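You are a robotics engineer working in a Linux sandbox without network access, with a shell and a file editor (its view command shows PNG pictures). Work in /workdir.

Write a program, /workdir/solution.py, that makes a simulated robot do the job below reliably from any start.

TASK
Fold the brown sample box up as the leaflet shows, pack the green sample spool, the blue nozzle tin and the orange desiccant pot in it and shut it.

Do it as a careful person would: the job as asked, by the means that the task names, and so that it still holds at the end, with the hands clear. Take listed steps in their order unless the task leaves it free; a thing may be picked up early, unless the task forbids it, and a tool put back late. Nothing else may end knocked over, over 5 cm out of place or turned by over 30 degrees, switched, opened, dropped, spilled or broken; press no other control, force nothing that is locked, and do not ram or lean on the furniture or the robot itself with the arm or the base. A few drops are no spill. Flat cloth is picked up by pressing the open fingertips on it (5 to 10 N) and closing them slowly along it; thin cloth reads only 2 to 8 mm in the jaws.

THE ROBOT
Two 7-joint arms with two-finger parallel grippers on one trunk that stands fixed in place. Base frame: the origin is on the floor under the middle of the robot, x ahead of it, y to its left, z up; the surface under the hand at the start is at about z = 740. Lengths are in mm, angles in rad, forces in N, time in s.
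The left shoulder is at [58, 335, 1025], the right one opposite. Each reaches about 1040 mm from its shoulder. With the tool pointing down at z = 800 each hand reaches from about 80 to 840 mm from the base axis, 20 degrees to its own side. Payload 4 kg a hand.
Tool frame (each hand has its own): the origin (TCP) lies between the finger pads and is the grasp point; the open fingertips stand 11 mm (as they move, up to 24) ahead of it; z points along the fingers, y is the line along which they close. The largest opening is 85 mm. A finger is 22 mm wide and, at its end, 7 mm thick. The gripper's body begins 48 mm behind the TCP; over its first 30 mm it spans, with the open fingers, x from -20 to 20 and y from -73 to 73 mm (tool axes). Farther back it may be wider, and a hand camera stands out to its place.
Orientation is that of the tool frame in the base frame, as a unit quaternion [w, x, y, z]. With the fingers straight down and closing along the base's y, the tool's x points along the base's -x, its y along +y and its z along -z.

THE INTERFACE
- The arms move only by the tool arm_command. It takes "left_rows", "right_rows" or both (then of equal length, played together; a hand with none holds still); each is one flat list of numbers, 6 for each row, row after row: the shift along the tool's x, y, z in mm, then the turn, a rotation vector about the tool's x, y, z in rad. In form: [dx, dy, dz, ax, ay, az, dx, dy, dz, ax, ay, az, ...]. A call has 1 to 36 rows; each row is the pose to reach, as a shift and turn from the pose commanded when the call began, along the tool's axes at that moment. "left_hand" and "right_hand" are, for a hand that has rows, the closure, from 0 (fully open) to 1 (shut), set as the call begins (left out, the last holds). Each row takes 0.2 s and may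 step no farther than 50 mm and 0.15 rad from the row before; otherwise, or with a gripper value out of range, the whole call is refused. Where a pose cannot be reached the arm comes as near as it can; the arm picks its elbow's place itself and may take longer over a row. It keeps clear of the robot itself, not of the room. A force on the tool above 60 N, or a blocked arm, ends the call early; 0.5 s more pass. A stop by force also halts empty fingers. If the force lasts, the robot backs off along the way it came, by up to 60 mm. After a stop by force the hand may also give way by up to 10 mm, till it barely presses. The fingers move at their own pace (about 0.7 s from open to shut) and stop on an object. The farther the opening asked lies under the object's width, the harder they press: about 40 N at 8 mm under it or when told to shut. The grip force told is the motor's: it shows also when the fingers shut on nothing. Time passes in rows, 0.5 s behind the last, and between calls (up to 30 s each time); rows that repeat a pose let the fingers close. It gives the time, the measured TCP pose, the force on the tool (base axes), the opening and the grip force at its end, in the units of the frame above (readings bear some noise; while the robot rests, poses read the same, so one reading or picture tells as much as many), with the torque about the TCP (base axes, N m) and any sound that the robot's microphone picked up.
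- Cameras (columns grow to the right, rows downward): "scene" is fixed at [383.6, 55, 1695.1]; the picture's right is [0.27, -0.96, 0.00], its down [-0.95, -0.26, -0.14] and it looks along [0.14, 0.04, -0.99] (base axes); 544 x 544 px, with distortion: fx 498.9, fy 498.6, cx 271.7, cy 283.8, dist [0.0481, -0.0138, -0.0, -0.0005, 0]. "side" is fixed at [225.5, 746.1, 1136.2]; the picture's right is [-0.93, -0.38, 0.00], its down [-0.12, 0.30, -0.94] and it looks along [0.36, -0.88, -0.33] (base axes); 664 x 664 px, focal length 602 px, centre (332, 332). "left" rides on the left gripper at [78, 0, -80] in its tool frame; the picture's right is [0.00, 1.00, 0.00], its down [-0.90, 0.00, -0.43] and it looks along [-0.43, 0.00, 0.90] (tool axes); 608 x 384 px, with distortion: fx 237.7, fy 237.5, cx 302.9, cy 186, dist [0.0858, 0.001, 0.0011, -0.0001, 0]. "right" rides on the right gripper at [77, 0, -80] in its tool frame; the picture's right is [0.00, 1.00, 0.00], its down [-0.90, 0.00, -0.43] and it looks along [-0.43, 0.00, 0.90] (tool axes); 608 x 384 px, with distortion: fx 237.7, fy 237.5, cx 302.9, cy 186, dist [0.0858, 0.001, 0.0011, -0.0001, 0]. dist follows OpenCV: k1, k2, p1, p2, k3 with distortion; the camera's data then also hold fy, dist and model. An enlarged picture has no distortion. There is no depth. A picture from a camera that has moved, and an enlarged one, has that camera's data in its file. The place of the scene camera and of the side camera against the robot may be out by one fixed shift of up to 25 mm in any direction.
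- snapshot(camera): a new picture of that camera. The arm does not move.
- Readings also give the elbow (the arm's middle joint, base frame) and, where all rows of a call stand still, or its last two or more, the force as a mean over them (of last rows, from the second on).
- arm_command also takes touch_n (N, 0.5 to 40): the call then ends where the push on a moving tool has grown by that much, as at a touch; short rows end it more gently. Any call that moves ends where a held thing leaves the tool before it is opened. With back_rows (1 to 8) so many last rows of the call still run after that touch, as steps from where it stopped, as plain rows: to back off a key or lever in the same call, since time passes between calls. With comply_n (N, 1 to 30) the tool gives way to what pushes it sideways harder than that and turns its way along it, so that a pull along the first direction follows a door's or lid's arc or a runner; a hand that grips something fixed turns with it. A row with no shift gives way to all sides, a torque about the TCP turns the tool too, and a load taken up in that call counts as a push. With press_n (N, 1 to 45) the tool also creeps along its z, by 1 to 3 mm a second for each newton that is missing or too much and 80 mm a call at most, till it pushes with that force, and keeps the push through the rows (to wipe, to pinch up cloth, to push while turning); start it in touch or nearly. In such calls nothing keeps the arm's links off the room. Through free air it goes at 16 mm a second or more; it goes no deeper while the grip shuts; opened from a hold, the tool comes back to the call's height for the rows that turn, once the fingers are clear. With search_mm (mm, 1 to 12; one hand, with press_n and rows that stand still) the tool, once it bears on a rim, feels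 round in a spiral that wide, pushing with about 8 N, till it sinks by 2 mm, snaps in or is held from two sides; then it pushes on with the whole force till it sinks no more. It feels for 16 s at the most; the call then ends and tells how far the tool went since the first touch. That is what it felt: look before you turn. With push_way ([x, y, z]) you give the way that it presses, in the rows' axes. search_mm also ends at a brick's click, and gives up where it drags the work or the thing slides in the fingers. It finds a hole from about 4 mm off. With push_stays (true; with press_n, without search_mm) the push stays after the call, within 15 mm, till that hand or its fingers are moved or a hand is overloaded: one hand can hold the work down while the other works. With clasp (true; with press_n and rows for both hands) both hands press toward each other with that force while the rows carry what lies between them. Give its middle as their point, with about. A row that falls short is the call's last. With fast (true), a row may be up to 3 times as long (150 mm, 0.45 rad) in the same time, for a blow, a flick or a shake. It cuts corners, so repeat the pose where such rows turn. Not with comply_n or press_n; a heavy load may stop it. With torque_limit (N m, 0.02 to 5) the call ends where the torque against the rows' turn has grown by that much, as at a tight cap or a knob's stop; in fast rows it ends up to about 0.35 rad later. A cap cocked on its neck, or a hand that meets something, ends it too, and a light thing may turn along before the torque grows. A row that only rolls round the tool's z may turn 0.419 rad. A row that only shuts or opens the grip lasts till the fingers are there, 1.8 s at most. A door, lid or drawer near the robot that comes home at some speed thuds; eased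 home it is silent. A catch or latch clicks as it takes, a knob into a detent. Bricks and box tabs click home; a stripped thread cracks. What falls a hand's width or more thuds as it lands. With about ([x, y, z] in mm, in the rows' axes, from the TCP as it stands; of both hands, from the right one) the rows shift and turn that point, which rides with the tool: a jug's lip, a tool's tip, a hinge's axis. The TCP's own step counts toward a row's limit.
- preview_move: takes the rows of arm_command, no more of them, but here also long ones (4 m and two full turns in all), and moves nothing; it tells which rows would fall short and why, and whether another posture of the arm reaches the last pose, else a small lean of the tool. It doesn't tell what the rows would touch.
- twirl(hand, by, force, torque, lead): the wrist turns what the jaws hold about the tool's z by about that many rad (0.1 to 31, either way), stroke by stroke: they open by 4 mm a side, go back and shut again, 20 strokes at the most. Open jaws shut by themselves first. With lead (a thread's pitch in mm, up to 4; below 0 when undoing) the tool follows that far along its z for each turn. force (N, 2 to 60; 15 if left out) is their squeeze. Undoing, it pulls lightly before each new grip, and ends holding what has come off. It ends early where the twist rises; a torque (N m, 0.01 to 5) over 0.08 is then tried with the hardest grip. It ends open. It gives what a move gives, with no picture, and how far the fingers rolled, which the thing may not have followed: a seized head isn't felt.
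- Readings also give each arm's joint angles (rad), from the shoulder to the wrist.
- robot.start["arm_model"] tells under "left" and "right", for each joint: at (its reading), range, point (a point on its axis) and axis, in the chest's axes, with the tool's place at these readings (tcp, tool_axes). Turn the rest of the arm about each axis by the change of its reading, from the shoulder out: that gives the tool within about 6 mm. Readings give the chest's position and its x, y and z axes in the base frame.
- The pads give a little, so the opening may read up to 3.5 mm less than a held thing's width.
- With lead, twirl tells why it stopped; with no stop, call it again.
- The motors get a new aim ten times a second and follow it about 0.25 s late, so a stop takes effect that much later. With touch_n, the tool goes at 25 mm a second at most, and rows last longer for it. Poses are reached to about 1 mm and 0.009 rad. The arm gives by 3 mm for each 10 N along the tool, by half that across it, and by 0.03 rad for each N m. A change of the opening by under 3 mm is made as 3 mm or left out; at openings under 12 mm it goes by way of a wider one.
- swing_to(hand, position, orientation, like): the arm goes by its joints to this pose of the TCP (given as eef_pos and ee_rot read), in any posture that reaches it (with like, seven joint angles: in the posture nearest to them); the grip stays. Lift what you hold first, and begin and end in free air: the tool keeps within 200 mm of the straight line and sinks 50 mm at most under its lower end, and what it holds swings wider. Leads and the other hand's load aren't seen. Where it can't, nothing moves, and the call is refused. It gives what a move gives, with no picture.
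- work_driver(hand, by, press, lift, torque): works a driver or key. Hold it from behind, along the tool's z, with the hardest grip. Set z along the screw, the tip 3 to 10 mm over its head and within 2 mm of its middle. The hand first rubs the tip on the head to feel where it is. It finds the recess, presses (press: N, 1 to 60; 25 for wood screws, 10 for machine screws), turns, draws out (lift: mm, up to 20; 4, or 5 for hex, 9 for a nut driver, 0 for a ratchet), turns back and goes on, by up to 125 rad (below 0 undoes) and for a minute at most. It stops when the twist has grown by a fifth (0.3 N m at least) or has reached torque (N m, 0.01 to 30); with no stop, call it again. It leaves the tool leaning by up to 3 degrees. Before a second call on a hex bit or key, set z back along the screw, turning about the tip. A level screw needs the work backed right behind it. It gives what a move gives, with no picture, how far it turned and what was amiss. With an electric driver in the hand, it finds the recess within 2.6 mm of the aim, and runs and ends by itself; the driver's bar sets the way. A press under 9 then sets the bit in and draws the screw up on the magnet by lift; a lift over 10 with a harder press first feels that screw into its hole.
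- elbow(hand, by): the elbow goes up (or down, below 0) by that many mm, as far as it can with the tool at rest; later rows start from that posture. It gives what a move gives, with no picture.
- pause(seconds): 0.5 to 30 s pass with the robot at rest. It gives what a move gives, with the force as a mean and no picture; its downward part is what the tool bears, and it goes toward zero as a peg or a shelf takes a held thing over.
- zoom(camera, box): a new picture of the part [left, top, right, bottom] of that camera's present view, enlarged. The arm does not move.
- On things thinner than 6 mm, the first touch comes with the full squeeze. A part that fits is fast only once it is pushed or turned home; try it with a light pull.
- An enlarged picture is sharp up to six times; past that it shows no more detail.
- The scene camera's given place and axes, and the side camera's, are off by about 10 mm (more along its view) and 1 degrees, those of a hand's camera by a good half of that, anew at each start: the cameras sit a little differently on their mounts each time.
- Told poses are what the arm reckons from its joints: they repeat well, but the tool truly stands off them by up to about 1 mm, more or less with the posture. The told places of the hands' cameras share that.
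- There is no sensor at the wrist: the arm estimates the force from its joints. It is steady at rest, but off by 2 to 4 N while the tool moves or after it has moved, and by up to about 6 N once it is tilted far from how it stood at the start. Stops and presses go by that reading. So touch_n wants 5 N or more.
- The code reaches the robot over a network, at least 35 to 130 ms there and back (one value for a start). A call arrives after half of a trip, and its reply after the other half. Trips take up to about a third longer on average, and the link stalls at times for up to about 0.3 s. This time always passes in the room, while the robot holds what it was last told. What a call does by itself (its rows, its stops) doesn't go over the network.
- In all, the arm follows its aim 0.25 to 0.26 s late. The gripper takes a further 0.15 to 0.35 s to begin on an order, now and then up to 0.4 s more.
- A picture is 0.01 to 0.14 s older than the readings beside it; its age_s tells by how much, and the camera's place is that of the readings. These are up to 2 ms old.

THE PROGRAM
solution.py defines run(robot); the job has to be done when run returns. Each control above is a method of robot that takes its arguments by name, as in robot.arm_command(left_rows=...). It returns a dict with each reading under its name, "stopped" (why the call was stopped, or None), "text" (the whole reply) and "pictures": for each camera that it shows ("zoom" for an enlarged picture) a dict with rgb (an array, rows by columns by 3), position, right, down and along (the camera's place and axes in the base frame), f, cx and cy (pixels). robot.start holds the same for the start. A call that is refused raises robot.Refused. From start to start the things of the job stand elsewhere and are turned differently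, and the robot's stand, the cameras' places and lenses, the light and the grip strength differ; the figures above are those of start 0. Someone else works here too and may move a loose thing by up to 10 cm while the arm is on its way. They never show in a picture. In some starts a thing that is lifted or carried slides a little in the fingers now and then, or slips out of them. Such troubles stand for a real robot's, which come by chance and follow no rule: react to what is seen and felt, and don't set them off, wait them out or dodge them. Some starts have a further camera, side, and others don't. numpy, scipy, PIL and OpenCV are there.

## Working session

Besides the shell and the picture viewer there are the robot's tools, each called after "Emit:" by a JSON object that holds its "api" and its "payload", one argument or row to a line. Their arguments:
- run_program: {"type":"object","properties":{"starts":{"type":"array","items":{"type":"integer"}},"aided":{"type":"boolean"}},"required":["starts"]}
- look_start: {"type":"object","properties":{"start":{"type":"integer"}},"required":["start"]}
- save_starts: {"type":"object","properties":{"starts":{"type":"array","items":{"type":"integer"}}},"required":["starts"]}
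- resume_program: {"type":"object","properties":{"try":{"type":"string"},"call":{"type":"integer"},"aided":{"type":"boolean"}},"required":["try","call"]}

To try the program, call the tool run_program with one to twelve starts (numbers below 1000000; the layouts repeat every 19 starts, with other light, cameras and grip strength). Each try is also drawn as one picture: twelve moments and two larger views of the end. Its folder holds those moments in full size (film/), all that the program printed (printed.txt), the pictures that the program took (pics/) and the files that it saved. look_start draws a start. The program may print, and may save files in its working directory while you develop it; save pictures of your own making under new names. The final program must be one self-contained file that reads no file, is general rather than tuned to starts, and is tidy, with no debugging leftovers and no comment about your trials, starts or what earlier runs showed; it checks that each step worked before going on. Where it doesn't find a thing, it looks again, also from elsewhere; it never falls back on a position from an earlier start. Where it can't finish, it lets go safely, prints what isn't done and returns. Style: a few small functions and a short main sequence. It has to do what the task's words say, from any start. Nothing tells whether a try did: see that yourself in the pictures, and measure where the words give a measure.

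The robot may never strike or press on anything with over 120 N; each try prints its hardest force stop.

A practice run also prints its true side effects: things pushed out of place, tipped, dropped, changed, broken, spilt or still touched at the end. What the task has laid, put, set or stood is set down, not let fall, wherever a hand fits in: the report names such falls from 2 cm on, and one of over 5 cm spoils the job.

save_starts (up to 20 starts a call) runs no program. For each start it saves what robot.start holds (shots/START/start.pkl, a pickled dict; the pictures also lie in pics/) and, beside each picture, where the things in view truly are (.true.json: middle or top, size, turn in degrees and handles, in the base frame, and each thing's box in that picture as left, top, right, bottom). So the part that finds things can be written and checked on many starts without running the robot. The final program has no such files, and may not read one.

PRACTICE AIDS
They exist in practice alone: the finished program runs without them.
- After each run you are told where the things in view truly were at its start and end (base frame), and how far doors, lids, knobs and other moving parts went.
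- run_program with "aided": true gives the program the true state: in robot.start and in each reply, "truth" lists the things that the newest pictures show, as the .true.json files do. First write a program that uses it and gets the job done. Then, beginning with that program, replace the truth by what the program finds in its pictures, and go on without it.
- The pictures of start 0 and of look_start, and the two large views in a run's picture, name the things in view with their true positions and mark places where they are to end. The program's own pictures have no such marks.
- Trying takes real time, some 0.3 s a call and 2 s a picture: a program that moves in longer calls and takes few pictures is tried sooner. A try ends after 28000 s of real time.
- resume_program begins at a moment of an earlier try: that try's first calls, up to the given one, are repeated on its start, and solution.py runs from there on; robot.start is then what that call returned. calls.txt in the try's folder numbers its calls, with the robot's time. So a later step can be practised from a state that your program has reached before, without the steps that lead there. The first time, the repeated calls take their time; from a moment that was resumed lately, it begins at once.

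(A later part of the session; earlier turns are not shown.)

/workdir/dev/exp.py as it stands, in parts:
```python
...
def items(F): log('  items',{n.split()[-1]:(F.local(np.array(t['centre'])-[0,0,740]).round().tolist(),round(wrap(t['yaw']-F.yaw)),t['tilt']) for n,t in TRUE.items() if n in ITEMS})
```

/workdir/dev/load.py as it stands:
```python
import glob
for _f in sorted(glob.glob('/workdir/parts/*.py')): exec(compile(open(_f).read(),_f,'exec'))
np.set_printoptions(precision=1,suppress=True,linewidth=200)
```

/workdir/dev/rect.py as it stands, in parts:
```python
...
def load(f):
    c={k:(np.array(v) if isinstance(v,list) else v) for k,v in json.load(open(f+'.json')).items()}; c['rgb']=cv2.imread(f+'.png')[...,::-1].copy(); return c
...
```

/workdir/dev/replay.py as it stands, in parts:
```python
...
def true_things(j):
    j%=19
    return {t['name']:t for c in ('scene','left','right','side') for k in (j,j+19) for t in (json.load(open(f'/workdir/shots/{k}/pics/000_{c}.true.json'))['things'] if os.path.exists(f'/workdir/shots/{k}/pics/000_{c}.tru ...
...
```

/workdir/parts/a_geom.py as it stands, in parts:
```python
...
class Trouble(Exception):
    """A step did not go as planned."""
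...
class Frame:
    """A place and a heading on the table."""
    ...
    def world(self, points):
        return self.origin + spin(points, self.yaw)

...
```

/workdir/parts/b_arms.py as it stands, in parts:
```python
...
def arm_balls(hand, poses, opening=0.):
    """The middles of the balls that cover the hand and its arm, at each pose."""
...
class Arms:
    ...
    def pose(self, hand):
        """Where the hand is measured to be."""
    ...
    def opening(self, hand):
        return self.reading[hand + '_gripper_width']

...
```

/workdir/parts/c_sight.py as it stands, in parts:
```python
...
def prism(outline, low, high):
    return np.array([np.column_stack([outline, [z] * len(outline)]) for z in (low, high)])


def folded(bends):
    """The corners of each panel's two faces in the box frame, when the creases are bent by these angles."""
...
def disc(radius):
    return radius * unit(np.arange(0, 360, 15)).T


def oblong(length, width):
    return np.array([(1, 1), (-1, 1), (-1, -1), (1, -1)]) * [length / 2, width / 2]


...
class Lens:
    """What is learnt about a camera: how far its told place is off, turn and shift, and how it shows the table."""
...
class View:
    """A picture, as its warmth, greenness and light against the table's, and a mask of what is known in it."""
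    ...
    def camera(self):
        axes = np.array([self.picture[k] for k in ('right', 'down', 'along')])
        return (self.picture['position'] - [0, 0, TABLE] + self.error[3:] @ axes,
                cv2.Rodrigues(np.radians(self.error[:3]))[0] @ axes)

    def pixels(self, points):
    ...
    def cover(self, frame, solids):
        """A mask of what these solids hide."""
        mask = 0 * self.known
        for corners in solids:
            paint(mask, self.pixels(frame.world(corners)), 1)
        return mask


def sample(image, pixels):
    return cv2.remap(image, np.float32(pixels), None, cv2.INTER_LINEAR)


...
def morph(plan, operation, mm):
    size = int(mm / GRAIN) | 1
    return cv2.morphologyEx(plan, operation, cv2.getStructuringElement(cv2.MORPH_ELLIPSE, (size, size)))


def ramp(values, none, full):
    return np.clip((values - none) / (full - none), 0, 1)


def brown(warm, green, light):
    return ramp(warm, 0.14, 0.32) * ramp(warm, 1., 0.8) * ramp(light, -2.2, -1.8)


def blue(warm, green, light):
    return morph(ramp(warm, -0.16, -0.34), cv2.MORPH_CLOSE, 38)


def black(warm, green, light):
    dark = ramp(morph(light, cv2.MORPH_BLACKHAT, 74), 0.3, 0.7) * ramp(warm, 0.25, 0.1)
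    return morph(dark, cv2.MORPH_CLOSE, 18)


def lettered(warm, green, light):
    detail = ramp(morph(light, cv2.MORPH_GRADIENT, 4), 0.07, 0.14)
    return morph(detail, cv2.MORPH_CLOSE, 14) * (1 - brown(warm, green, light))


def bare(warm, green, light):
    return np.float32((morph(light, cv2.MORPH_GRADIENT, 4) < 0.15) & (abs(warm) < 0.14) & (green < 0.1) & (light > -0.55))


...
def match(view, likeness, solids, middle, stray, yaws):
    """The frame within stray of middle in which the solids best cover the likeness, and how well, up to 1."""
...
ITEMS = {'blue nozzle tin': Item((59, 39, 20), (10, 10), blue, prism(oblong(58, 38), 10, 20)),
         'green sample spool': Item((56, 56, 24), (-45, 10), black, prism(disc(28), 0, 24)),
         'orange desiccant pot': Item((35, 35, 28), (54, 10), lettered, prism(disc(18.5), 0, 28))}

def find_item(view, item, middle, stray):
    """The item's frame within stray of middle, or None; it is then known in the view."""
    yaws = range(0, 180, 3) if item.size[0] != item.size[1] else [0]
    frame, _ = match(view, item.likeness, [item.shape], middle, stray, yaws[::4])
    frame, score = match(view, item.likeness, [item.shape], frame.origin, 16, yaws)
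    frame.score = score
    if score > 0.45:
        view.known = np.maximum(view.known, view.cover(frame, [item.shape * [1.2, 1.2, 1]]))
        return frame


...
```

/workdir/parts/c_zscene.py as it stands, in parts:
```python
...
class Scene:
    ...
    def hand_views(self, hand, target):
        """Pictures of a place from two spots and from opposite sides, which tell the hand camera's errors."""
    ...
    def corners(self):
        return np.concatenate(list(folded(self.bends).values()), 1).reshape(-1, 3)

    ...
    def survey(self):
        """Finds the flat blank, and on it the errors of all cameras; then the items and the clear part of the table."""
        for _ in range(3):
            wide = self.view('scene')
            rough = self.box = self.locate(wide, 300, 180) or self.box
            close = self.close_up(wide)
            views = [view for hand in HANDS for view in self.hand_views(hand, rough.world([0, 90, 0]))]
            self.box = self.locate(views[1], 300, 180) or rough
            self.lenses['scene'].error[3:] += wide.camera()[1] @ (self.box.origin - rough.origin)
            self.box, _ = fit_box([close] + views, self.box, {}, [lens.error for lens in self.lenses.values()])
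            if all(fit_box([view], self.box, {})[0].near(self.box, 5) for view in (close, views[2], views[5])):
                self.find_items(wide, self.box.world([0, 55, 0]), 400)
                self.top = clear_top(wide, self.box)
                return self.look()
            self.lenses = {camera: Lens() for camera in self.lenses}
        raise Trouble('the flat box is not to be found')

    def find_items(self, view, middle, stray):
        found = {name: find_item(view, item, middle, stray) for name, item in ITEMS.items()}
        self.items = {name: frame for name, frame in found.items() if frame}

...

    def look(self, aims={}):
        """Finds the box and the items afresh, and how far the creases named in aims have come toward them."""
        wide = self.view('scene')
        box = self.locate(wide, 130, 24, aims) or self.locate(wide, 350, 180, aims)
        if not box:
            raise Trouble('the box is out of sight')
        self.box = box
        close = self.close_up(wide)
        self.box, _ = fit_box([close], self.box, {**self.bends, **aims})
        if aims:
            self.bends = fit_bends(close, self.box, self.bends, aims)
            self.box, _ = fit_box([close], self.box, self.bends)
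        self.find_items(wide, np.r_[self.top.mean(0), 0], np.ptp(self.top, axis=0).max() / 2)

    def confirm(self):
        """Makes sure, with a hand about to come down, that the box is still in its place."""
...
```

View /tmp/a.png

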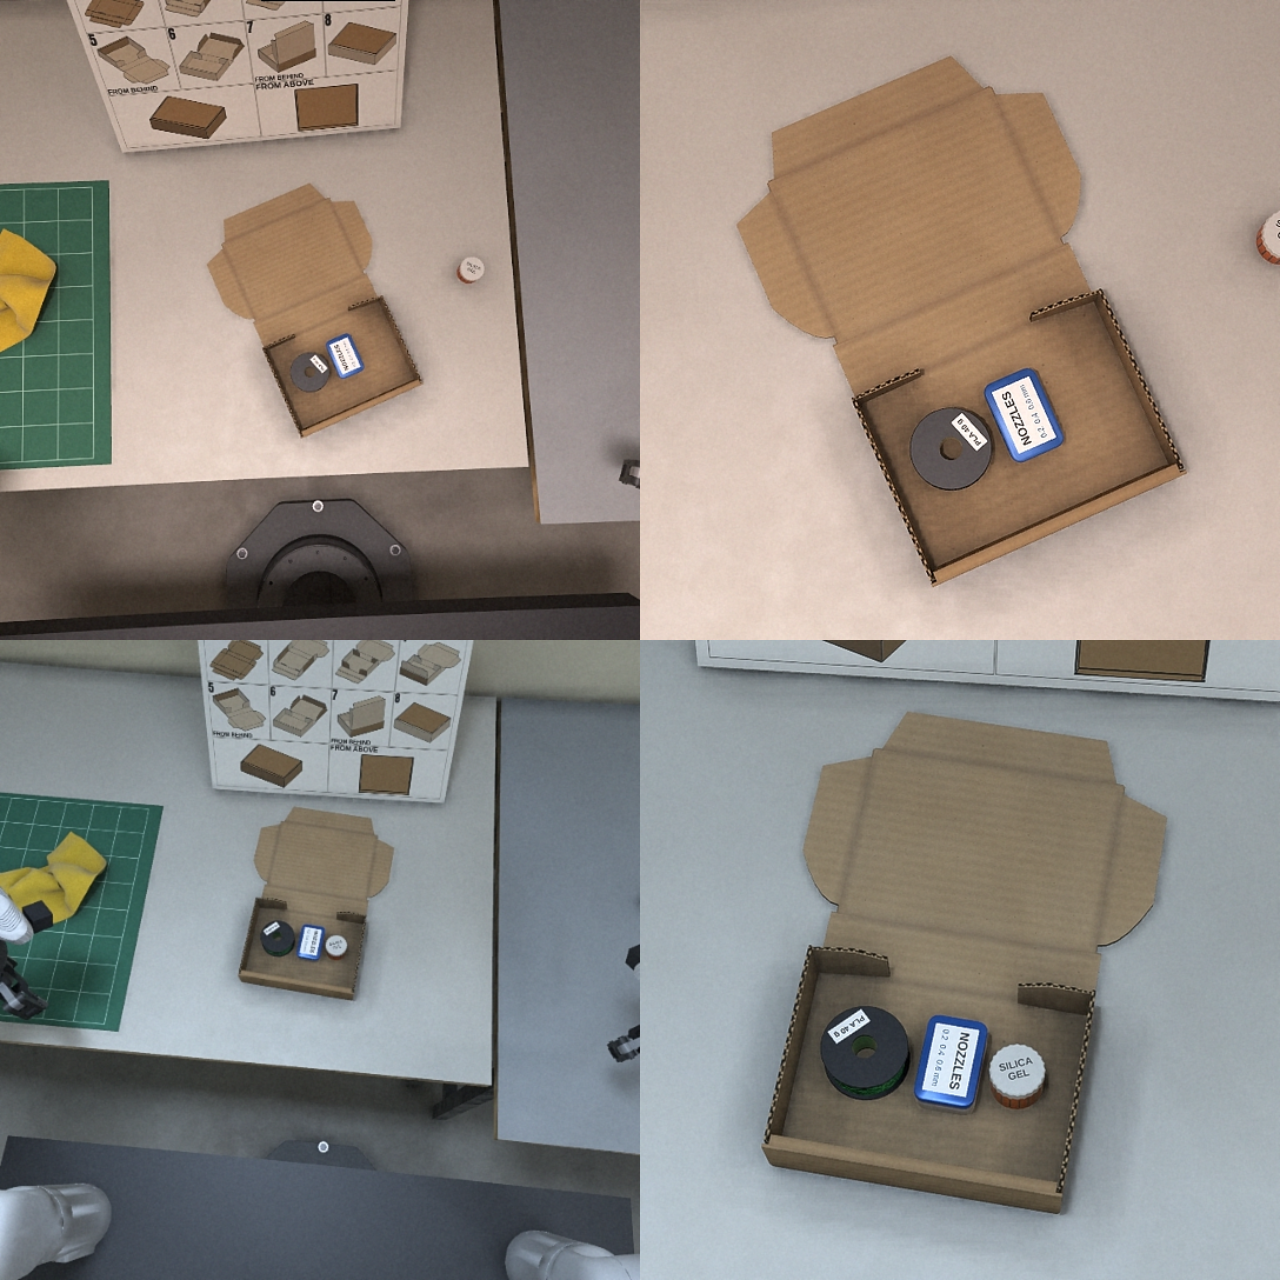

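```bash
cd /workdir && cat > dev/looks.py <<'E'
from exp import *
import glob
def unpack(p): return {**p,'rgb':cv2.imdecode(p['rgb'],1)}
def loadlook(f):
    d=pickle.load(open(f,'rb')); a=d['after']; L=Lens(); L.error,L.white=a['lenses']['scene']
    return d,View(unpack(d['wide']),L),View(unpack(d['close']),L)
E
cd dev && python3 - <<'E'
from looks import *
ims=[]
for f in ('083_start24/look256','083_start1/look203','083_start24/look162'):
    d,w,c=loadlook(f'/workdir/runs/{f}.pkl')
    for n in ITEMS:
        t=d['true'][n]; p=np.array(t['centre'])-[0,0,740]; p[2]+=ITEMS[n].size[2]/2
        ring=p+np.c_[disc(ITEMS[n].size[1]*.33),np.zeros(24)]
        print(f,n,np.median(sample(w.tones,w.pixels(ring)[None])[0],0).round(2).tolist(), np.median(sample(w.tones,w.pixels(p+np.c_[disc(ITEMS[n].size[1]*.75),np.zeros(24)-20])[None])[0],0).round(2).tolist())
E
```

```text
083_start24/look256 blue nozzle tin [-0.10999999940395355, 0.0, 0.3100000023841858] [-0.03999999910593033, -0.03999999910593033, -0.47999998927116394]
083_start24/look256 green sample spool [-0.07999999821186066, -0.019999999552965164, -0.6299999952316284] [0.3400000035762787, 0.019999999552965164, -0.46000000834465027]
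083_start24/look256 orange desiccant pot [-0.019999999552965164, -0.0, 0.10999999940395355] [0.009999999776482582, -0.0, -0.11999999731779099]
083_start1/look203 blue nozzle tin [-0.05000000074505806, -0.009999999776482582, 0.30000001192092896] [0.05999999865889549, -0.009999999776482582, -0.5699999928474426]
083_start1/look203 green sample spool [-0.10999999940395355, -0.019999999552965164, -1.0399999618530273] [0.30000001192092896, 0.019999999552965164, -0.5199999809265137]
083_start1/look203 orange desiccant pot [-0.0, -0.0, 0.20000000298023224] [0.3100000023841858, 0.019999999552965164, -0.6200000047683716]
083_start24/look162 blue nozzle tin [-0.11999999731779099, 0.009999999776482582, 0.3100000023841858] [-0.10000000149011612, -0.009999999776482582, -0.10000000149011612]
083_start24/look162 green sample spool [-0.07000000029802322, -0.019999999552965164, -0.8500000238418579] [-0.009999999776482582, 0.0, 0.05000000074505806]
083_start24/look162 orange desiccant pot [-0.019999999552965164, -0.0, 0.10999999940395355] [0.009999999776482582, -0.0, -0.10999999940395355]
```

```bash
cd /workdir && ls runs/083_start1/pics | tr '\n' ' '; python3 - <<'E'
import cv2,glob,numpy as np
fs=[f for f in sorted(glob.glob('/workdir/runs/083_start1/pics/*.png')) if ('left' in f or 'right' in f)][-3:]+[f for f in sorted(glob.glob('/workdir/runs/083_start24/pics/*.png')) if ('left' in f or 'right' in f)][8:11]
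print(fs)
ims=[cv2.imread(f) for f in fs]
cv2.imwrite('/tmp/a.png',np.vstack([np.hstack(ims[:3]),np.hstack(ims[3:])]))
E
```

```text
000_left.json 000_left.png 000_right.json 000_right.png 000_scene.json 000_scene.png 000_side.json 000_side.png 003_scene.json 003_scene.png 004_zoom.json 004_zoom.png 006_left.json 006_left.png 009_left.json 009_left.png 013_left.json 013_left.png 017_right.json 017_right.png 019_right.json 019_right.png 023_right.json 023_right.png 025_scene.json 025_scene.png 026_zoom.json 026_zoom.png 038_scene.json 038_scene.png 064_scene.json 064_scene.png 065_zoom.json 065_zoom.png 071_scene.json 071_scene.png 091_scene.json 091_scene.png 092_zoom.json 092_zoom.png 098_scene.json 098_scene.png 115_scene.json 115_scene.png 116_zoom.json 116_zoom.png 121_scene.json 121_scene.png 136_scene.json 136_scene.png 137_zoom.json 137_zoom.png 142_scene.json 142_scene.png 161_scene.json 161_scene.png 162_zoom.json 162_zoom.png 170_scene.json 170_scene.png 193_scene.json 193_scene.png 194_zoom.json 194_zoom.png 198_right.json 198_right.png 202_scene.json 202_scene.png 206_scene.json 206_scene.png 207_zoom.json 207_zoom.png 211_left.json 211_left.png 215_scene.json 215_scene.png 219_scene.json 219_scene.png 220_zoom.json 220_zoom.png 224_right.json 224_right.png 228_scene.json 228_scene.png 232_scene.json 232_scene.png 233_zoom.json 233_zoom.png 241_scene.json 241_scene.png 247_scene.json 247_scene.png 248_zoom.json 248_zoom.png 253_scene.json 253_scene.png 259_scene.json 259_scene.png 260_zoom.json 260_zoom.png 265_scene.json 265_scene.png 271_scene.json 271_scene.png 272_zoom.json 272_zoom.png 277_scene.json 277_scene.png 283_scene.json 283_scene.png 284_zoom.json 284_zoom.png 289_scene.json 289_scene.png 295_scene.json 295_scene.png 296_zoom.json 296_zoom.png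 ['/workdir/runs/083_start1/pics/198_right.png', '/workdir/runs/083_start1/pics/211_left.png', '/workdir/runs/083_start1/pics/224_right.png', '/workdir/runs/083_start24/pics/194_right.png', '/workdir/runs/083_start24/pics/223_left.png', '/workdir/runs/083_start24/pics/251_left.png']
```

View /tmp/a.png

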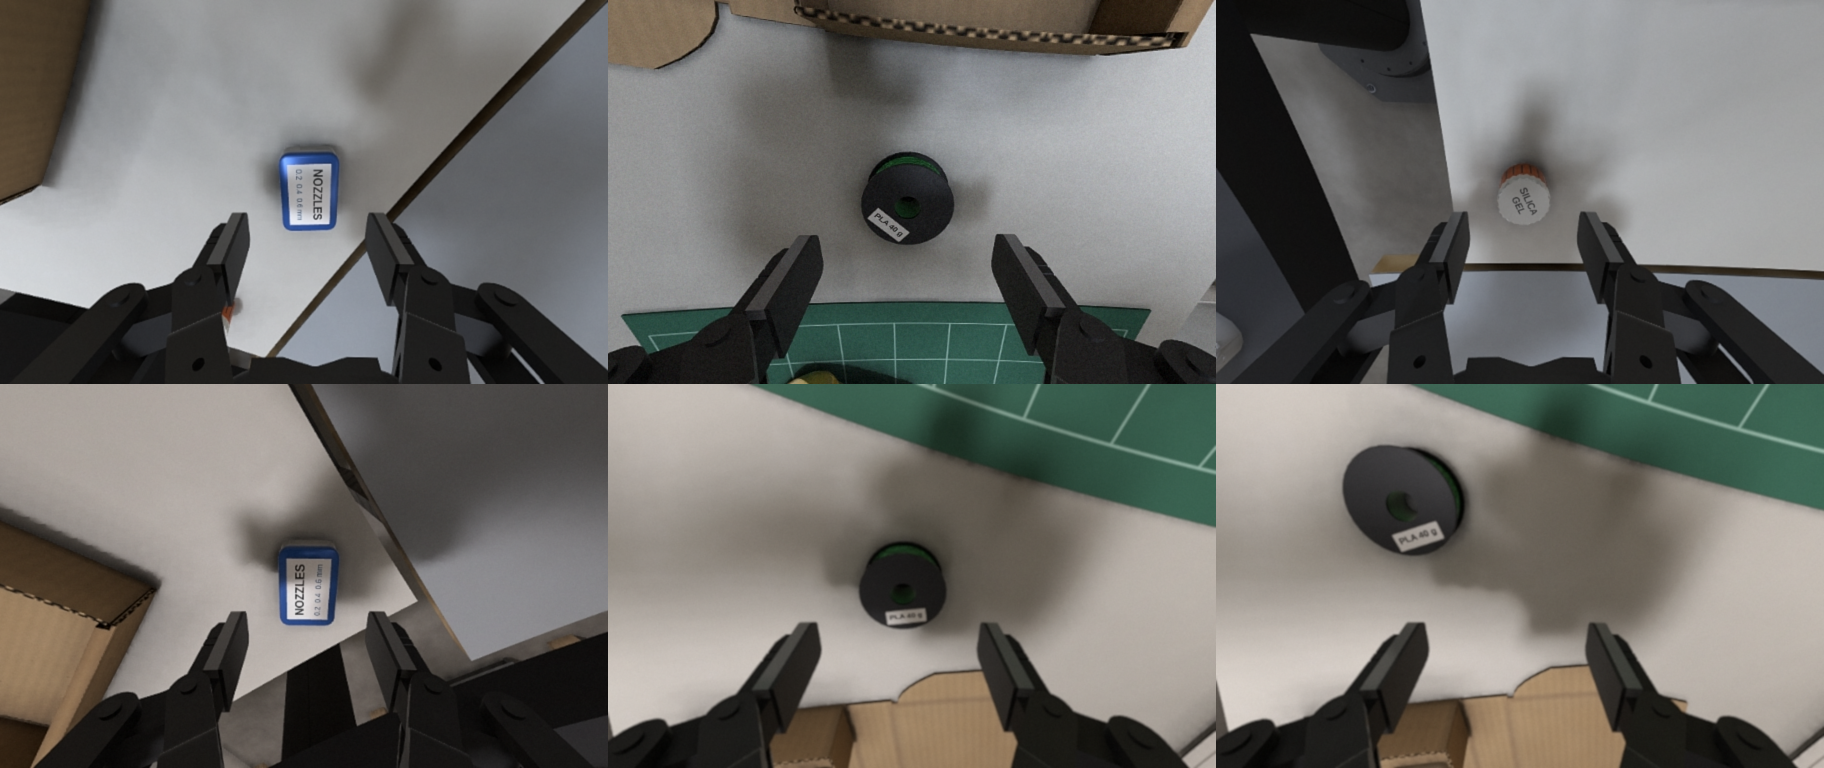

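```bash
cd /workdir && ls shots | tr '\n' ' '; ls shots/1 shots/1/pics; cat dev/off.py; cat runs/083_start1/pics/224_right.json | head -c 900; ls runs/083_start1; grep -l look runs/*/log.txt | tr '\n' ' '
```

```text
0 1 10 11 12 13 14 15 16 17 18 19 2 20 21 22 23 24 25 26 27 28 29 3 30 31 32 33 34 35 36 37 4 5 6 7 8 9 shots/1:
pics
start.pkl

shots/1/pics:
000_left.json
000_left.png
000_left.true.json
000_right.json
000_right.png
000_right.true.json
000_scene.json
000_scene.png
000_scene.true.json
000_side.json
000_side.png
000_side.true.json
from replay import *
CLOTH={}
def layout(j):
    T=true_things(j); S=Scene(None); b=T['brown sample box']; S.box=Frame(*b['centre'][:2],b['yaw'])
    S.items={n:Frame(*T[n]['centre'][:2],T[n]['yaw']) for n in ITEMS}
    S.top=np.array(TOPS[j%19],float).reshape(2,2); return S
def measure(j):
    out=[]
    for k in (j,j+19):
        s=pickle.load(open(f'/workdir/shots/{k}/start.pkl','rb')); T=true_things(j); L=Lens(); v=View(s['pictures']['scene'],L)
        b=T['brown sample box']; H=Frame(*b['centre'][:2],b['yaw'])
        F,_=match(v,brown,list(folded({}).values()),H.origin,50,H.yaw+np.arange(-2,3)); L.error[3:]=v.camera()[1]@(H.origin-F.origin)
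        out.append(v)
    return out
TOPS=[(f,r,b,r+588) for f,r,b in [(310,-260,805),(310,-260,802),(408,-210,902),(408,-260,927),(458,-310,952),(358,-310,855),(258,-210,758),(408,-310,935),(310,-360,805),(258,-160,712),(258,-260,760),(358,-260,860),(408,-210,895),(358,-160,864),(358,-260,850),(408,-260,875),(258,-260,743),(408,-160,925),(358,-210,840)]]
def costs(S,steps):
    o=[]
    for k,*a in steps:
        try: t=k(S,*a); o.append(f'{t.hand[0]}{t.cost:.0f}')
        except Trouble as e: o.append('X'+str(e)[3])
    return o
{"position": [360.5, -107.3, 896.4], "right": [1.0, -0.0018, -0.0001], "down": [-0.0016, -0.9018, 0.4321], "along": [-0.0008, -0.4321, -0.9018], "f": 237.7, "cx": 302.9, "cy": 186.0, "fy": 237.5, "dist": [0.0858, 0.001, 0.0011, -0.0001, 0], "model": "radial", "age_s": 0.045}calls.txt
film
film.png
log.txt
look022.pkl
look052.pkl
look073.pkl
look092.pkl
look111.pkl
look134.pkl
look164.pkl
look177.pkl
look190.pkl
look203.pkl
look218.pkl
look230.pkl
look242.pkl
look254.pkl
look266.pkl
pics
printed.txt
solution.py
runs/065_start24/log.txt runs/067_start24/log.txt runs/071_start1/log.txt runs/071_start24/log.txt runs/073_start1/log.txt runs/073_start24/log.txt runs/083_start1/log.txt runs/083_start24/log.txt 
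```

```bash
cd /workdir && cat > dev/ev_items.py <<'E'
from looks import *
import json,sys
def cases():
    for k in range(38):
        s=pickle.load(open(f'/workdir/shots/{k}/start.pkl','rb')); T={t['name']:t for t in json.load(open(f'/workdir/shots/{k}/pics/000_scene.true.json'))} if 0 else None
        import off
        T=off.true_things(k); L=Lens(); v=View(s['pictures']['scene'],L)
        b=T['brown sample box']; H=Frame(*b['centre'][:2],b['yaw'])
        F,_=match(v,brown,list(folded({}).values()),H.origin,50,H.yaw+np.arange(-2,3)); L.error[3:]=v.camera()[1]@(H.origin-F.origin)
        yield f's{k}',s['pictures']['scene'],L,T,np.array(off.TOPS[k%19],float).reshape(2,2)
    for f in sorted(glob.glob('/workdir/runs/0[89]*/look*.pkl')):
        d,w,c=loadlook(f); L=Lens(); L.error,L.white=d['after']['lenses']['scene']
        if d['true']: yield f[14:-4],w.picture,L,d['true'],d['after']['top']
if not os.path.exists('/tmp/cases.pkl'): pickle.dump([(a,p,(L.error,L.white),T,top) for a,p,L,T,top in cases()],open('/tmp/cases.pkl','wb'))
rows={n:[] for n in ITEMS}
for tag,p,(e,w),T,top in pickle.load(open('/tmp/cases.pkl','rb')):
    L=Lens(); L.error,L.white=e,w; v=View(p,L)
    for n,item in ITEMS.items():
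        if n not in T: continue
        c=np.r_[T[n]['centre'][:2],0]; mid=np.r_[top.mean(0),0]; st=np.ptp(top,axis=0).max()/2
        f=find_item(v,item,mid,st)
        err=f.origin[:2]-c[:2] if f else np.array([99,99])
        _,false=match(v,item.likeness,[item.shape],mid,st,range(0,180,12) if 'tin' in n else [0])
        rows[n].append((tag,f.score if f else 0,np.linalg.norm(err),false))
for n,r in rows.items():
    a=np.array([x[1:] for x in r]); print(n,'score min/med',a[:,0].min().round(2),np.median(a[:,0]).round(2),'err med/90',np.median(a[:,1]).round(1),np.percentile(a[:,1],90).round(1),'false max',a[:,2].max().round(2))
    print('  low',[(x[0],round(x[1],2)) for x in sorted(r,key=lambda x:x[1])[:6]]); print('  err',[(x[0],round(x[2])) for x in sorted(r,key=lambda x:-x[2])[:6]]); print('  false',[(x[0],round(x[3],2)) for x in sorted(r,key=lambda x:-x[3])[:5]])
E
cd dev && sed -i 's/^import json,sys/import json,sys,os/' ev_items.py && time python3 ev_items.py
```

```text
blue nozzle tin score min/med 0.0 0.92 err med/90 2.7 5.8 false max 0.36
  low [('s20', 0), ('s33', 0), ('s26', 0.58), ('s12', 0.77), ('s14', 0.86), ('083_start1/look177', 0.89)]
  err [('s20', 140), ('s33', 140), ('s26', 12), ('s15', 8), ('s24', 6), ('s18', 6)]
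  false [('s20', 0.36), ('s3', 0.32), ('s22', 0.29), ('s15', 0.27), ('s32', 0.26)]
green sample spool score min/med 0.0 0.9 err med/90 3.2 140.0 false max 0.73
  low [('s14', 0), ('083_start24/look256', 0), ('083_start24/look272', 0), ('083_start24/look293', 0), ('083_start24/look309', 0), ('083_start24/look331', 0)]
  err [('s33', 172), ('s14', 140), ('083_start24/look256', 140), ('083_start24/look272', 140), ('083_start24/look293', 140), ('083_start24/look309', 140)]
  false [('s25', 0.73), ('s11', 0.62), ('s0', 0.62), ('s31', 0.62), ('s36', 0.61)]
orange desiccant pot score min/med 0.0 0.8 err med/90 3.5 9.1 false max 0.58
  low [('s35', 0), ('s11', 0.47), ('s4', 0.49), ('s30', 0.49), ('s31', 0.52), ('s32', 0.52)]
  err [('s12', 536), ('s4', 457), ('s11', 330), ('s16', 201), ('s35', 140), ('083_start1/look218', 9)]
  false [('s32', 0.58), ('s4', 0.56), ('s22', 0.56), ('s5', 0.56), ('s16', 0.55)]
real	0m12.106s
user	0m12.227s
sys	0m0.582s
```

```bash
cd /workdir/dev && python3 - <<'E'
from looks import *
ims=[]
n='orange desiccant pot'
for tag,p,(e,w),T,top in pickle.load(open('/tmp/cases.pkl','rb'))[:38]:
    L=Lens(); L.error,L.white=e,w; v=View(p,L)
    c=np.r_[T[n]['centre'][:2],14]; u=v.pixels(c).astype(int); r=20
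    im=cv2.copyMakeBorder(p['rgb'],r,r,r,r,0)[u[1]:u[1]+2*r,u[0]:u[0]+2*r]
    if im.shape[:2]!=(2*r,2*r): im=np.zeros((2*r,2*r,3),np.uint8)
    im=cv2.resize(np.ascontiguousarray(im[...,::-1]),(160,160),interpolation=cv2.INTER_CUBIC); cv2.putText(im,tag,(2,12),0,.5,(0,0,255),1); ims.append(im)
ims+=[ims[0]*0]*2
cv2.imwrite('/tmp/a.png',np.vstack([np.hstack(ims[i:i+10]) for i in range(0,40,10)]))
E
```

```text
(no output)
```

View /tmp/a.png

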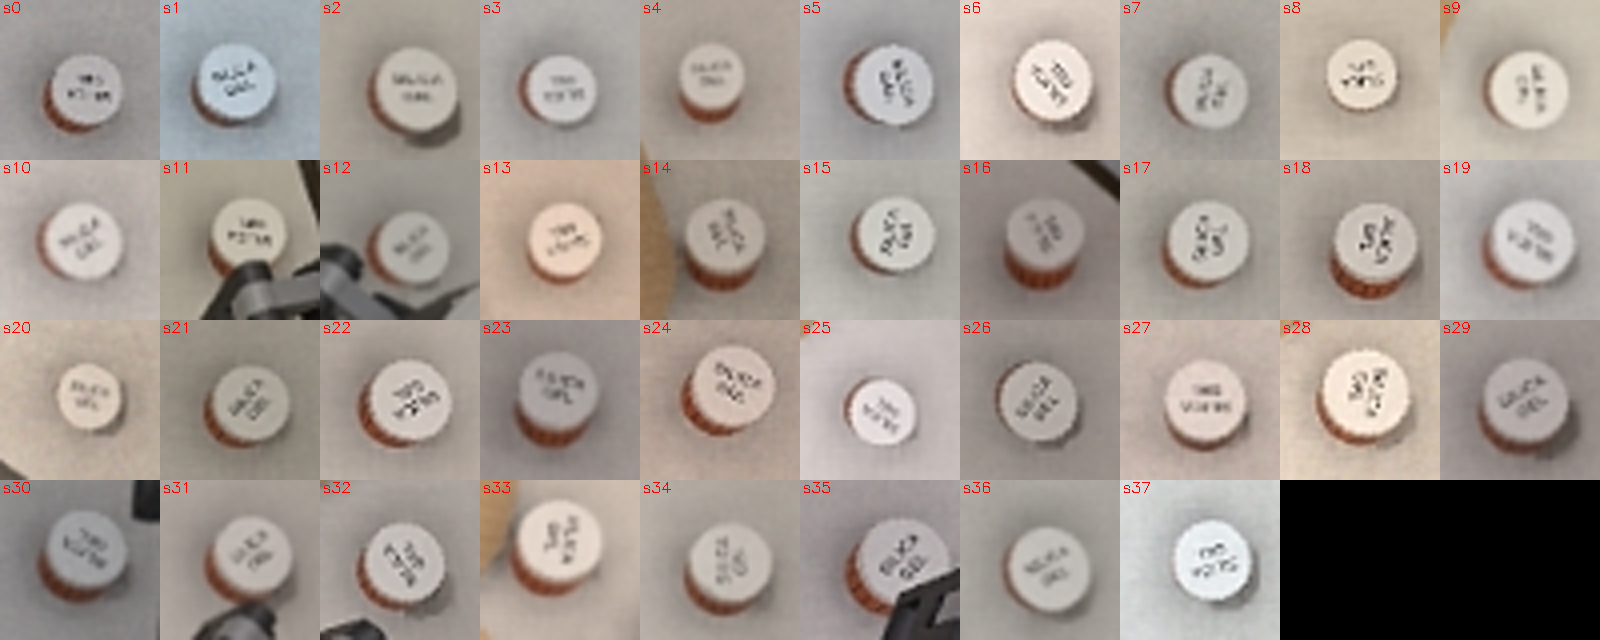

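```bash
cd /workdir && python3 - <<'E'
import re
p='parts/c_sight.py'; s=open(p).read()
a=s.index('def black('); b=s.index('def bare(')
s=s[:a]+'''def black(warm, green, light):
    dark = ramp(morph(light * (1 - brown(warm, green, light)), cv2.MORPH_BLACKHAT, 74), 0.25, 0.55)
    return morph(dark * ramp(warm, 0.2, 0.1), cv2.MORPH_CLOSE, 18)


def lettered(warm, green, light):
    face = morph(light, cv2.MORPH_CLOSE, 8)
    letters = morph(ramp(face - light, 0.03, 0.08), cv2.MORPH_DILATE, 30)
    return letters * ramp(morph(face, cv2.MORPH_TOPHAT, 46), 0.03, 0.11) * ramp(abs(warm), 0.22, 0.14) * ramp(light, -0.9, -0.6)


'''+s[b:]
s=s.replace("lettered, prism(disc(18.5), 0, 28))","lettered, prism(disc(17), 28, 28))")
s=s.replace("view.cover(frame, [item.shape * [1.2, 1.2, 1]]))","view.cover(frame, [prism(1.2 * item.shape[0, :, :2], 0, item.size[2])]))")
open(p,'w').write(s)
E
cd dev; python3 ev_items.py
```

```text
blue nozzle tin score min/med 0.0 0.92 err med/90 2.7 5.8 false max 0.36
  low [('s20', 0), ('s33', 0), ('s26', 0.58), ('s12', 0.77), ('s14', 0.86), ('083_start1/look177', 0.89)]
  err [('s20', 140), ('s33', 140), ('s26', 12), ('s15', 8), ('s24', 6), ('s18', 6)]
  false [('s20', 0.36), ('s3', 0.32), ('s22', 0.29), ('s15', 0.27), ('s32', 0.26)]
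green sample spool score min/med 0.46 0.89 err med/90 2.3 6.8 false max 0.71
  low [('s14', 0.46), ('s20', 0.53), ('s5', 0.54), ('s23', 0.57), ('s35', 0.64), ('s15', 0.65)]
  err [('s33', 174), ('s35', 103), ('s14', 30), ('s3', 10), ('s5', 9), ('s0', 8)]
  false [('s25', 0.71), ('s28', 0.67), ('s11', 0.66), ('s0', 0.64), ('s9', 0.63)]
orange desiccant pot score min/med 0.67 0.88 err med/90 2.2 5.9 false max 0.66
  low [('s30', 0.67), ('s11', 0.74), ('083_start1/look164', 0.75), ('083_start1/look134', 0.78), ('083_start1/look073', 0.78), ('s35', 0.79)]
  err [('s4', 8), ('s1', 7), ('083_start1/look022', 6), ('083_start1/look052', 6), ('083_start1/look092', 6), ('083_start1/look134', 6)]
  false [('s27', 0.66), ('s31', 0.63), ('s29', 0.63), ('s30', 0.63), ('s0', 0.63)]
```

```bash
cd /workdir/dev && python3 - <<'E'
from looks import *
C=pickle.load(open('/tmp/cases.pkl','rb'))
np.set_printoptions(precision=2)
for tag,p,(e,w),T,top in C[:38:3]+C[38::8]:
    L=Lens(); L.error,L.white=e,w; v=View(p,L)
    mat=np.array([[x,top[1,1]+60,0] for x in np.linspace(top[0,0]+80,top[0,0]+300,20)])
    t=T['green sample spool']; ring=np.r_[t['centre'][:2],24]+np.c_[disc(18),np.zeros(24)]
    o=[]
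    for n,item in ITEMS.items():
        mid=np.r_[top.mean(0),0]; st=np.ptp(top,axis=0).max()/2
        find_item(v,item,mid,st); f,sc=match(v,item.likeness,[item.shape],mid,st,[0]); o.append((round(sc,2),(f.origin[:2]-top[0]).round().tolist()))
    print(tag,'mat',np.median(sample(v.tones,v.pixels(mat)[None])[0],0),'spool',np.median(sample(v.tones,v.pixels(ring)[None])[0],0),np.ptp(top,axis=0),o[1:])
E
```

```text
s0 mat [-0.34  0.33 -0.57] spool [-0.03 -0.01 -1.26] [495. 588.] [(0.64, [272.0, 84.0]), (0.63, [190.0, 4.0])]
s3 mat [-0.13  0.15 -0.37] spool [ 0.   -0.   -1.32] [519. 588.] [(0.46, [116.0, 484.0]), (0.49, [8.0, 578.0])]
s6 mat [-0.32  0.33 -0.5 ] spool [-0.03 -0.02 -1.18] [500. 588.] [(0.52, [360.0, 74.0]), (0.56, [320.0, 40.0])]
s9 mat [-0.31  0.32 -0.68] spool [-0.07 -0.01 -0.81] [454. 588.] [(0.63, [327.0, 502.0]), (0.49, [503.0, 408.0])]
s12 mat [-0.   -0.   -0.27] spool [-0.   -0.   -0.16] [487. 588.] [(0.6, [186.0, 80.0]), (0.5, [156.0, 508.0])]
s15 mat [-0.01 -0.   -0.5 ] spool [-0.01  0.   -1.51] [467. 588.] [(0.52, [52.0, 70.0]), (0.51, [128.0, 552.0])]
s18 mat [-0.21  0.2  -0.6 ] spool [-0.06 -0.01 -1.24] [482. 588.] [(0.56, [241.0, 498.0]), (0.61, [279.0, 518.0])]
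s21 mat [-0.36  0.33 -0.43] spool [-0.06 -0.01 -1.2 ] [494. 588.] [(0.55, [43.0, 542.0]), (0.44, [509.0, 328.0])]
s24 mat [-0.34  0.31 -0.5 ] spool [-0.06 -0.02 -1.11] [497. 588.] [(0.55, [60.0, 526.0]), (0.59, [504.0, 524.0])]
s27 mat [-0.27  0.31 -0.73] spool [-0.02 -0.01 -0.81] [495. 588.] [(0.57, [232.0, 30.0]), (0.66, [260.0, 462.0])]
s30 mat [-0.08  0.05 -0.26] spool [-0.09 -0.02 -1.03] [502. 588.] [(0.6, [215.0, 352.0]), (0.63, [175.0, 390.0])]
s33 mat [-0.08 -0.01 -0.1 ] spool [ 0.   -0.01 -0.98] [492. 588.] [(0.48, [256.0, 52.0]), (0.51, [266.0, 18.0])]
s36 mat [-0.38  0.33 -0.48] spool [-0.08 -0.02 -1.13] [517. 588.] [(0.62, [2.0, 142.0]), (0.45, [0.0, 128.0])]
083_start1/look022 mat [-0.39  0.33 -0.46] spool [-0.1  -0.02 -1.08] [492. 586.] [(0.42, [-40.0, 69.0]), (0.55, [494.0, 357.0])]
083_start1/look190 mat [-0.36  0.33 -0.49] spool [-0.09 -0.02 -1.01] [492. 586.] [(0.42, [-40.0, 69.0]), (0.54, [494.0, 357.0])]
083_start24/look047 mat [-0.35  0.32 -0.46] spool [-0.07 -0.02 -0.86] [494. 588.] [(0.38, [-29.0, 304.0]), (0.61, [501.0, 514.0])]
083_start24/look227 mat [-0.36  0.32 -0.46] spool [-0.08 -0.02 -0.81] [494. 588.] [(0.4, [-23.0, 298.0]), (0.62, [501.0, 514.0])]
```

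```bash
cd /workdir && python3 - <<'E'
p='parts/c_sight.py'; s=open(p).read()
s=s.replace('''    return morph(ramp(warm, -0.16, -0.34), cv2.MORPH_CLOSE, 38)''','''    return morph(ramp(warm, -0.16, -0.34) * ramp(green, 0.2, 0.1), cv2.MORPH_CLOSE, 38)''')
s=s.replace('''    dark = ramp(morph(light * (1 - brown(warm, green, light)), cv2.MORPH_BLACKHAT, 74), 0.25, 0.55)
    return morph(dark * ramp(warm, 0.2, 0.1), cv2.MORPH_CLOSE, 18)''','''    grey = ramp(warm, 0.26, 0.12) * ramp(green, 0.26, 0.14)
    return morph(ramp(morph(light * grey, cv2.MORPH_BLACKHAT, 74), 0.25, 0.55), cv2.MORPH_CLOSE, 18)''')
open(p,'w').write(s)
p='parts/c_zscene.py'; s=open(p).read()
s=s.replace('''                self.find_items(wide, self.box.world([0, 55, 0]), 400)
''','''                self.find_items(wide, self.box.world([0, 55, 0])[:2] + [[-400], [400]])
''')
a=s.index('    def find_items('); b=s.index('    def look(')
s=s[:a]+'''    def find_items(self, view, area):
        """Finds the items that stand in the oblong between these corners."""
        middle, size = np.r_[area.mean(0), 0], np.ptp(area, axis=0)
        view.known = 1 - view.cover(Frame(*middle[:2], 0), [prism(oblong(*size), 0, 0)])
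        found = {name: find_item(view, item, middle, size.max() / 2) for name, item in ITEMS.items()}
        self.items = {name: frame for name, frame in found.items() if frame}

    def search(self, name):
        """Looks with the hands' cameras for an item that the scene camera doesn't show."""
        middle = np.r_[self.top.mean(0), 0]
        for hand in HANDS:
            for view in self.hand_views(hand, middle):
                frame = find_item(view, ITEMS[name], middle, np.ptp(self.top, axis=0).max() / 2)
                if frame:
                    self.items[name] = frame
                    return
        raise Trouble(f'the {name} is not to be found')

'''+s[b:]
s=s.replace('''        self.find_items(wide, np.r_[self.top.mean(0), 0], np.ptp(self.top, axis=0).max() / 2)

    def confirm''','''        self.find_items(wide, self.top + [[-10, -10], [0, 130]])

    def confirm''')
open(p,'w').write(s)
p='dev/ev_items.py'; s=open(p).read()
s=s.replace("v=View(p,L)\n    for n","v=View(p,L); top=top+[[-10,-10],[0,130]]; v.known=1-v.cover(Frame(*top.mean(0),0),[prism(oblong(*np.ptp(top,axis=0)),0,0)])\n    for n")
s=s.replace("for x in sorted(r,key=lambda x:-x[3])[:5]])","for x in sorted(r,key=lambda x:-x[3])[:3]],[(x[0],round(x[3],2)) for x in sorted(r[38:],key=lambda x:-x[3])[:3]])")
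open(p,'w').write(s)
E
cd dev; python3 ev_items.py; grep -n "short by" -B0 ../runs/083_start1/printed.txt | head -3; sed -n 218,232p ../runs/083_start1/calls.txt | cut -c1-260
```

```text
blue nozzle tin score min/med 0.0 0.92 err med/90 2.9 6.1 false max 0.37
  low [('s20', 0), ('s33', 0), ('s26', 0.58), ('s12', 0.78), ('s14', 0.87), ('s2', 0.89)]
  err [('s20', 140), ('s33', 140), ('s26', 11), ('s15', 8), ('s24', 7), ('s4', 7)]
  false [('s20', 0.37), ('s33', 0.19), ('s13', 0.08)] [('083_start1/look134', 0.01), ('083_start24/look175', 0.01), ('083_start24/look369', 0.01)]
green sample spool score min/med 0.46 0.89 err med/90 2.5 176.3 false max 0.78
  low [('s3', 0.46), ('s14', 0.53), ('s15', 0.55), ('s23', 0.55), ('s5', 0.57), ('s34', 0.59)]
  err [('s15', 505), ('s7', 502), ('s19', 480), ('s0', 455), ('s10', 445), ('s32', 216)]
  false [('s25', 0.78), ('s9', 0.74), ('s6', 0.72)] [('083_start24/look129', 0.15), ('083_start24/look309', 0.15), ('083_start24/look293', 0.15)]
orange desiccant pot score min/med 0.64 0.87 err med/90 2.8 5.6 false max 0.68
  low [('s30', 0.64), ('s11', 0.75), ('083_start1/look164', 0.76), ('s23', 0.78), ('083_start1/look134', 0.78), ('083_start1/look073', 0.78)]
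  err [('s4', 9), ('s33', 8), ('s1', 7), ('s0', 6), ('s20', 6), ('083_start1/look022', 6)]
  false [('s0', 0.68), ('s27', 0.67), ('s31', 0.64)] [('083_start24/look068', 0.55), ('083_start24/look087', 0.52), ('083_start24/look129', 0.52)]
218 415.3 s zoom
219 415.9 s preview_move
220 416.0 s preview_move
221 420.7 s arm_command
222 421.4 s arm_command
223 421.5 s snapshot
224 422.9 s arm_command
225 427.6 s arm_command
226 430.8 s arm_command
227 431.6 s arm_command
228 434.9 s arm_command
229 434.9 s snapshot
230 435.1 s zoom
231 435.9 s preview_move
232 435.9 s preview_move
```

```bash
cd /workdir && python3 - <<'E'
p='parts/c_zscene.py'; s=open(p).read()
a=s.index('    def find_items('); b=s.index('    def look(')
s=s[:a]+'''    def find_items(self, view, area=None):
        """The items that stand in the oblong between these corners, or on the clear table and a little to its left."""
        area = self.top + [[-10, -10], [0, 120]] if area is None else area
        middle, size = Frame(*area.mean(0), 0), np.ptp(area, axis=0)
        hands = [ball + prism(disc(radius + 5), -radius, radius) for hand, pose in self.arms.aim.items()
                 for ball, radius in zip(arm_balls(hand, pose[None], self.arms.opening(hand))[0], HAND[:, 3])]
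        view.known = np.max([view.known, view.cover(Frame(0, 0, 0), hands), 1 - view.cover(middle, [prism(oblong(*size), 0, 0)])], 0)
        found = {name: find_item(view, item, middle.origin, size.max() / 2) for name, item in ITEMS.items()}
        return {name: frame for name, frame in found.items() if frame}

    def search(self, name):
        """Looks with the hands' cameras for an item that the scene camera doesn't show."""
        for hand in HANDS:
            for view in self.hand_views(hand, self.top.mean(0)):
                view.known[215:] = 1        # the hand's own fingers
                found = self.find_items(view)
                if name in found:
                    self.items[name] = found[name]
                    return
        raise Trouble(f'the {name} is not to be found')

'''+s[b:]
s=s.replace('''        self.find_items(wide, self.top + [[-10, -10], [0, 130]])
''','''        self.items = self.find_items(wide)
''')
open(p,'w').write(s)
p='parts/c_sight.py'; s=open(p).read()
s=s.replace("if score > 0.45:","if score > 0.55:")
open(p,'w').write(s)
E
grep -n "clear_top" -A12 parts/c_sight.py | head -20
```

```text
237:def clear_top(view, box):
238-    """The corners of the oblong of table round the flat blank on which nothing but the items stands."""
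239-    view.known = np.maximum(view.known, view.cover(box, folded({}).values()))
240-    plan, known = view.plan(bare, box.origin, 500)
241-    clear = morph(np.maximum(plan, morph(known, cv2.MORPH_DILATE, 18)), cv2.MORPH_CLOSE, 4)
242-    clear, middle = cv2.morphologyEx(clear, cv2.MORPH_OPEN, np.ones((31, 31))), len(clear) // 2
243-    run = lambda shares: middle + np.array([-np.argmax(np.r_[shares[middle::-1], 0] < 0.8),
244-                                            np.argmax(np.r_[shares[middle:], 0] < 0.8)])
245-    rows = run(clear[:, middle - 10:middle + 50].mean(1))
246-    columns = run(clear[slice(*rows)].mean(0))
247-    rows = run(clear[:, slice(*columns)].mean(1))
248-    return box.origin[:2] + GRAIN * (np.c_[columns, rows] - middle)
249-
```

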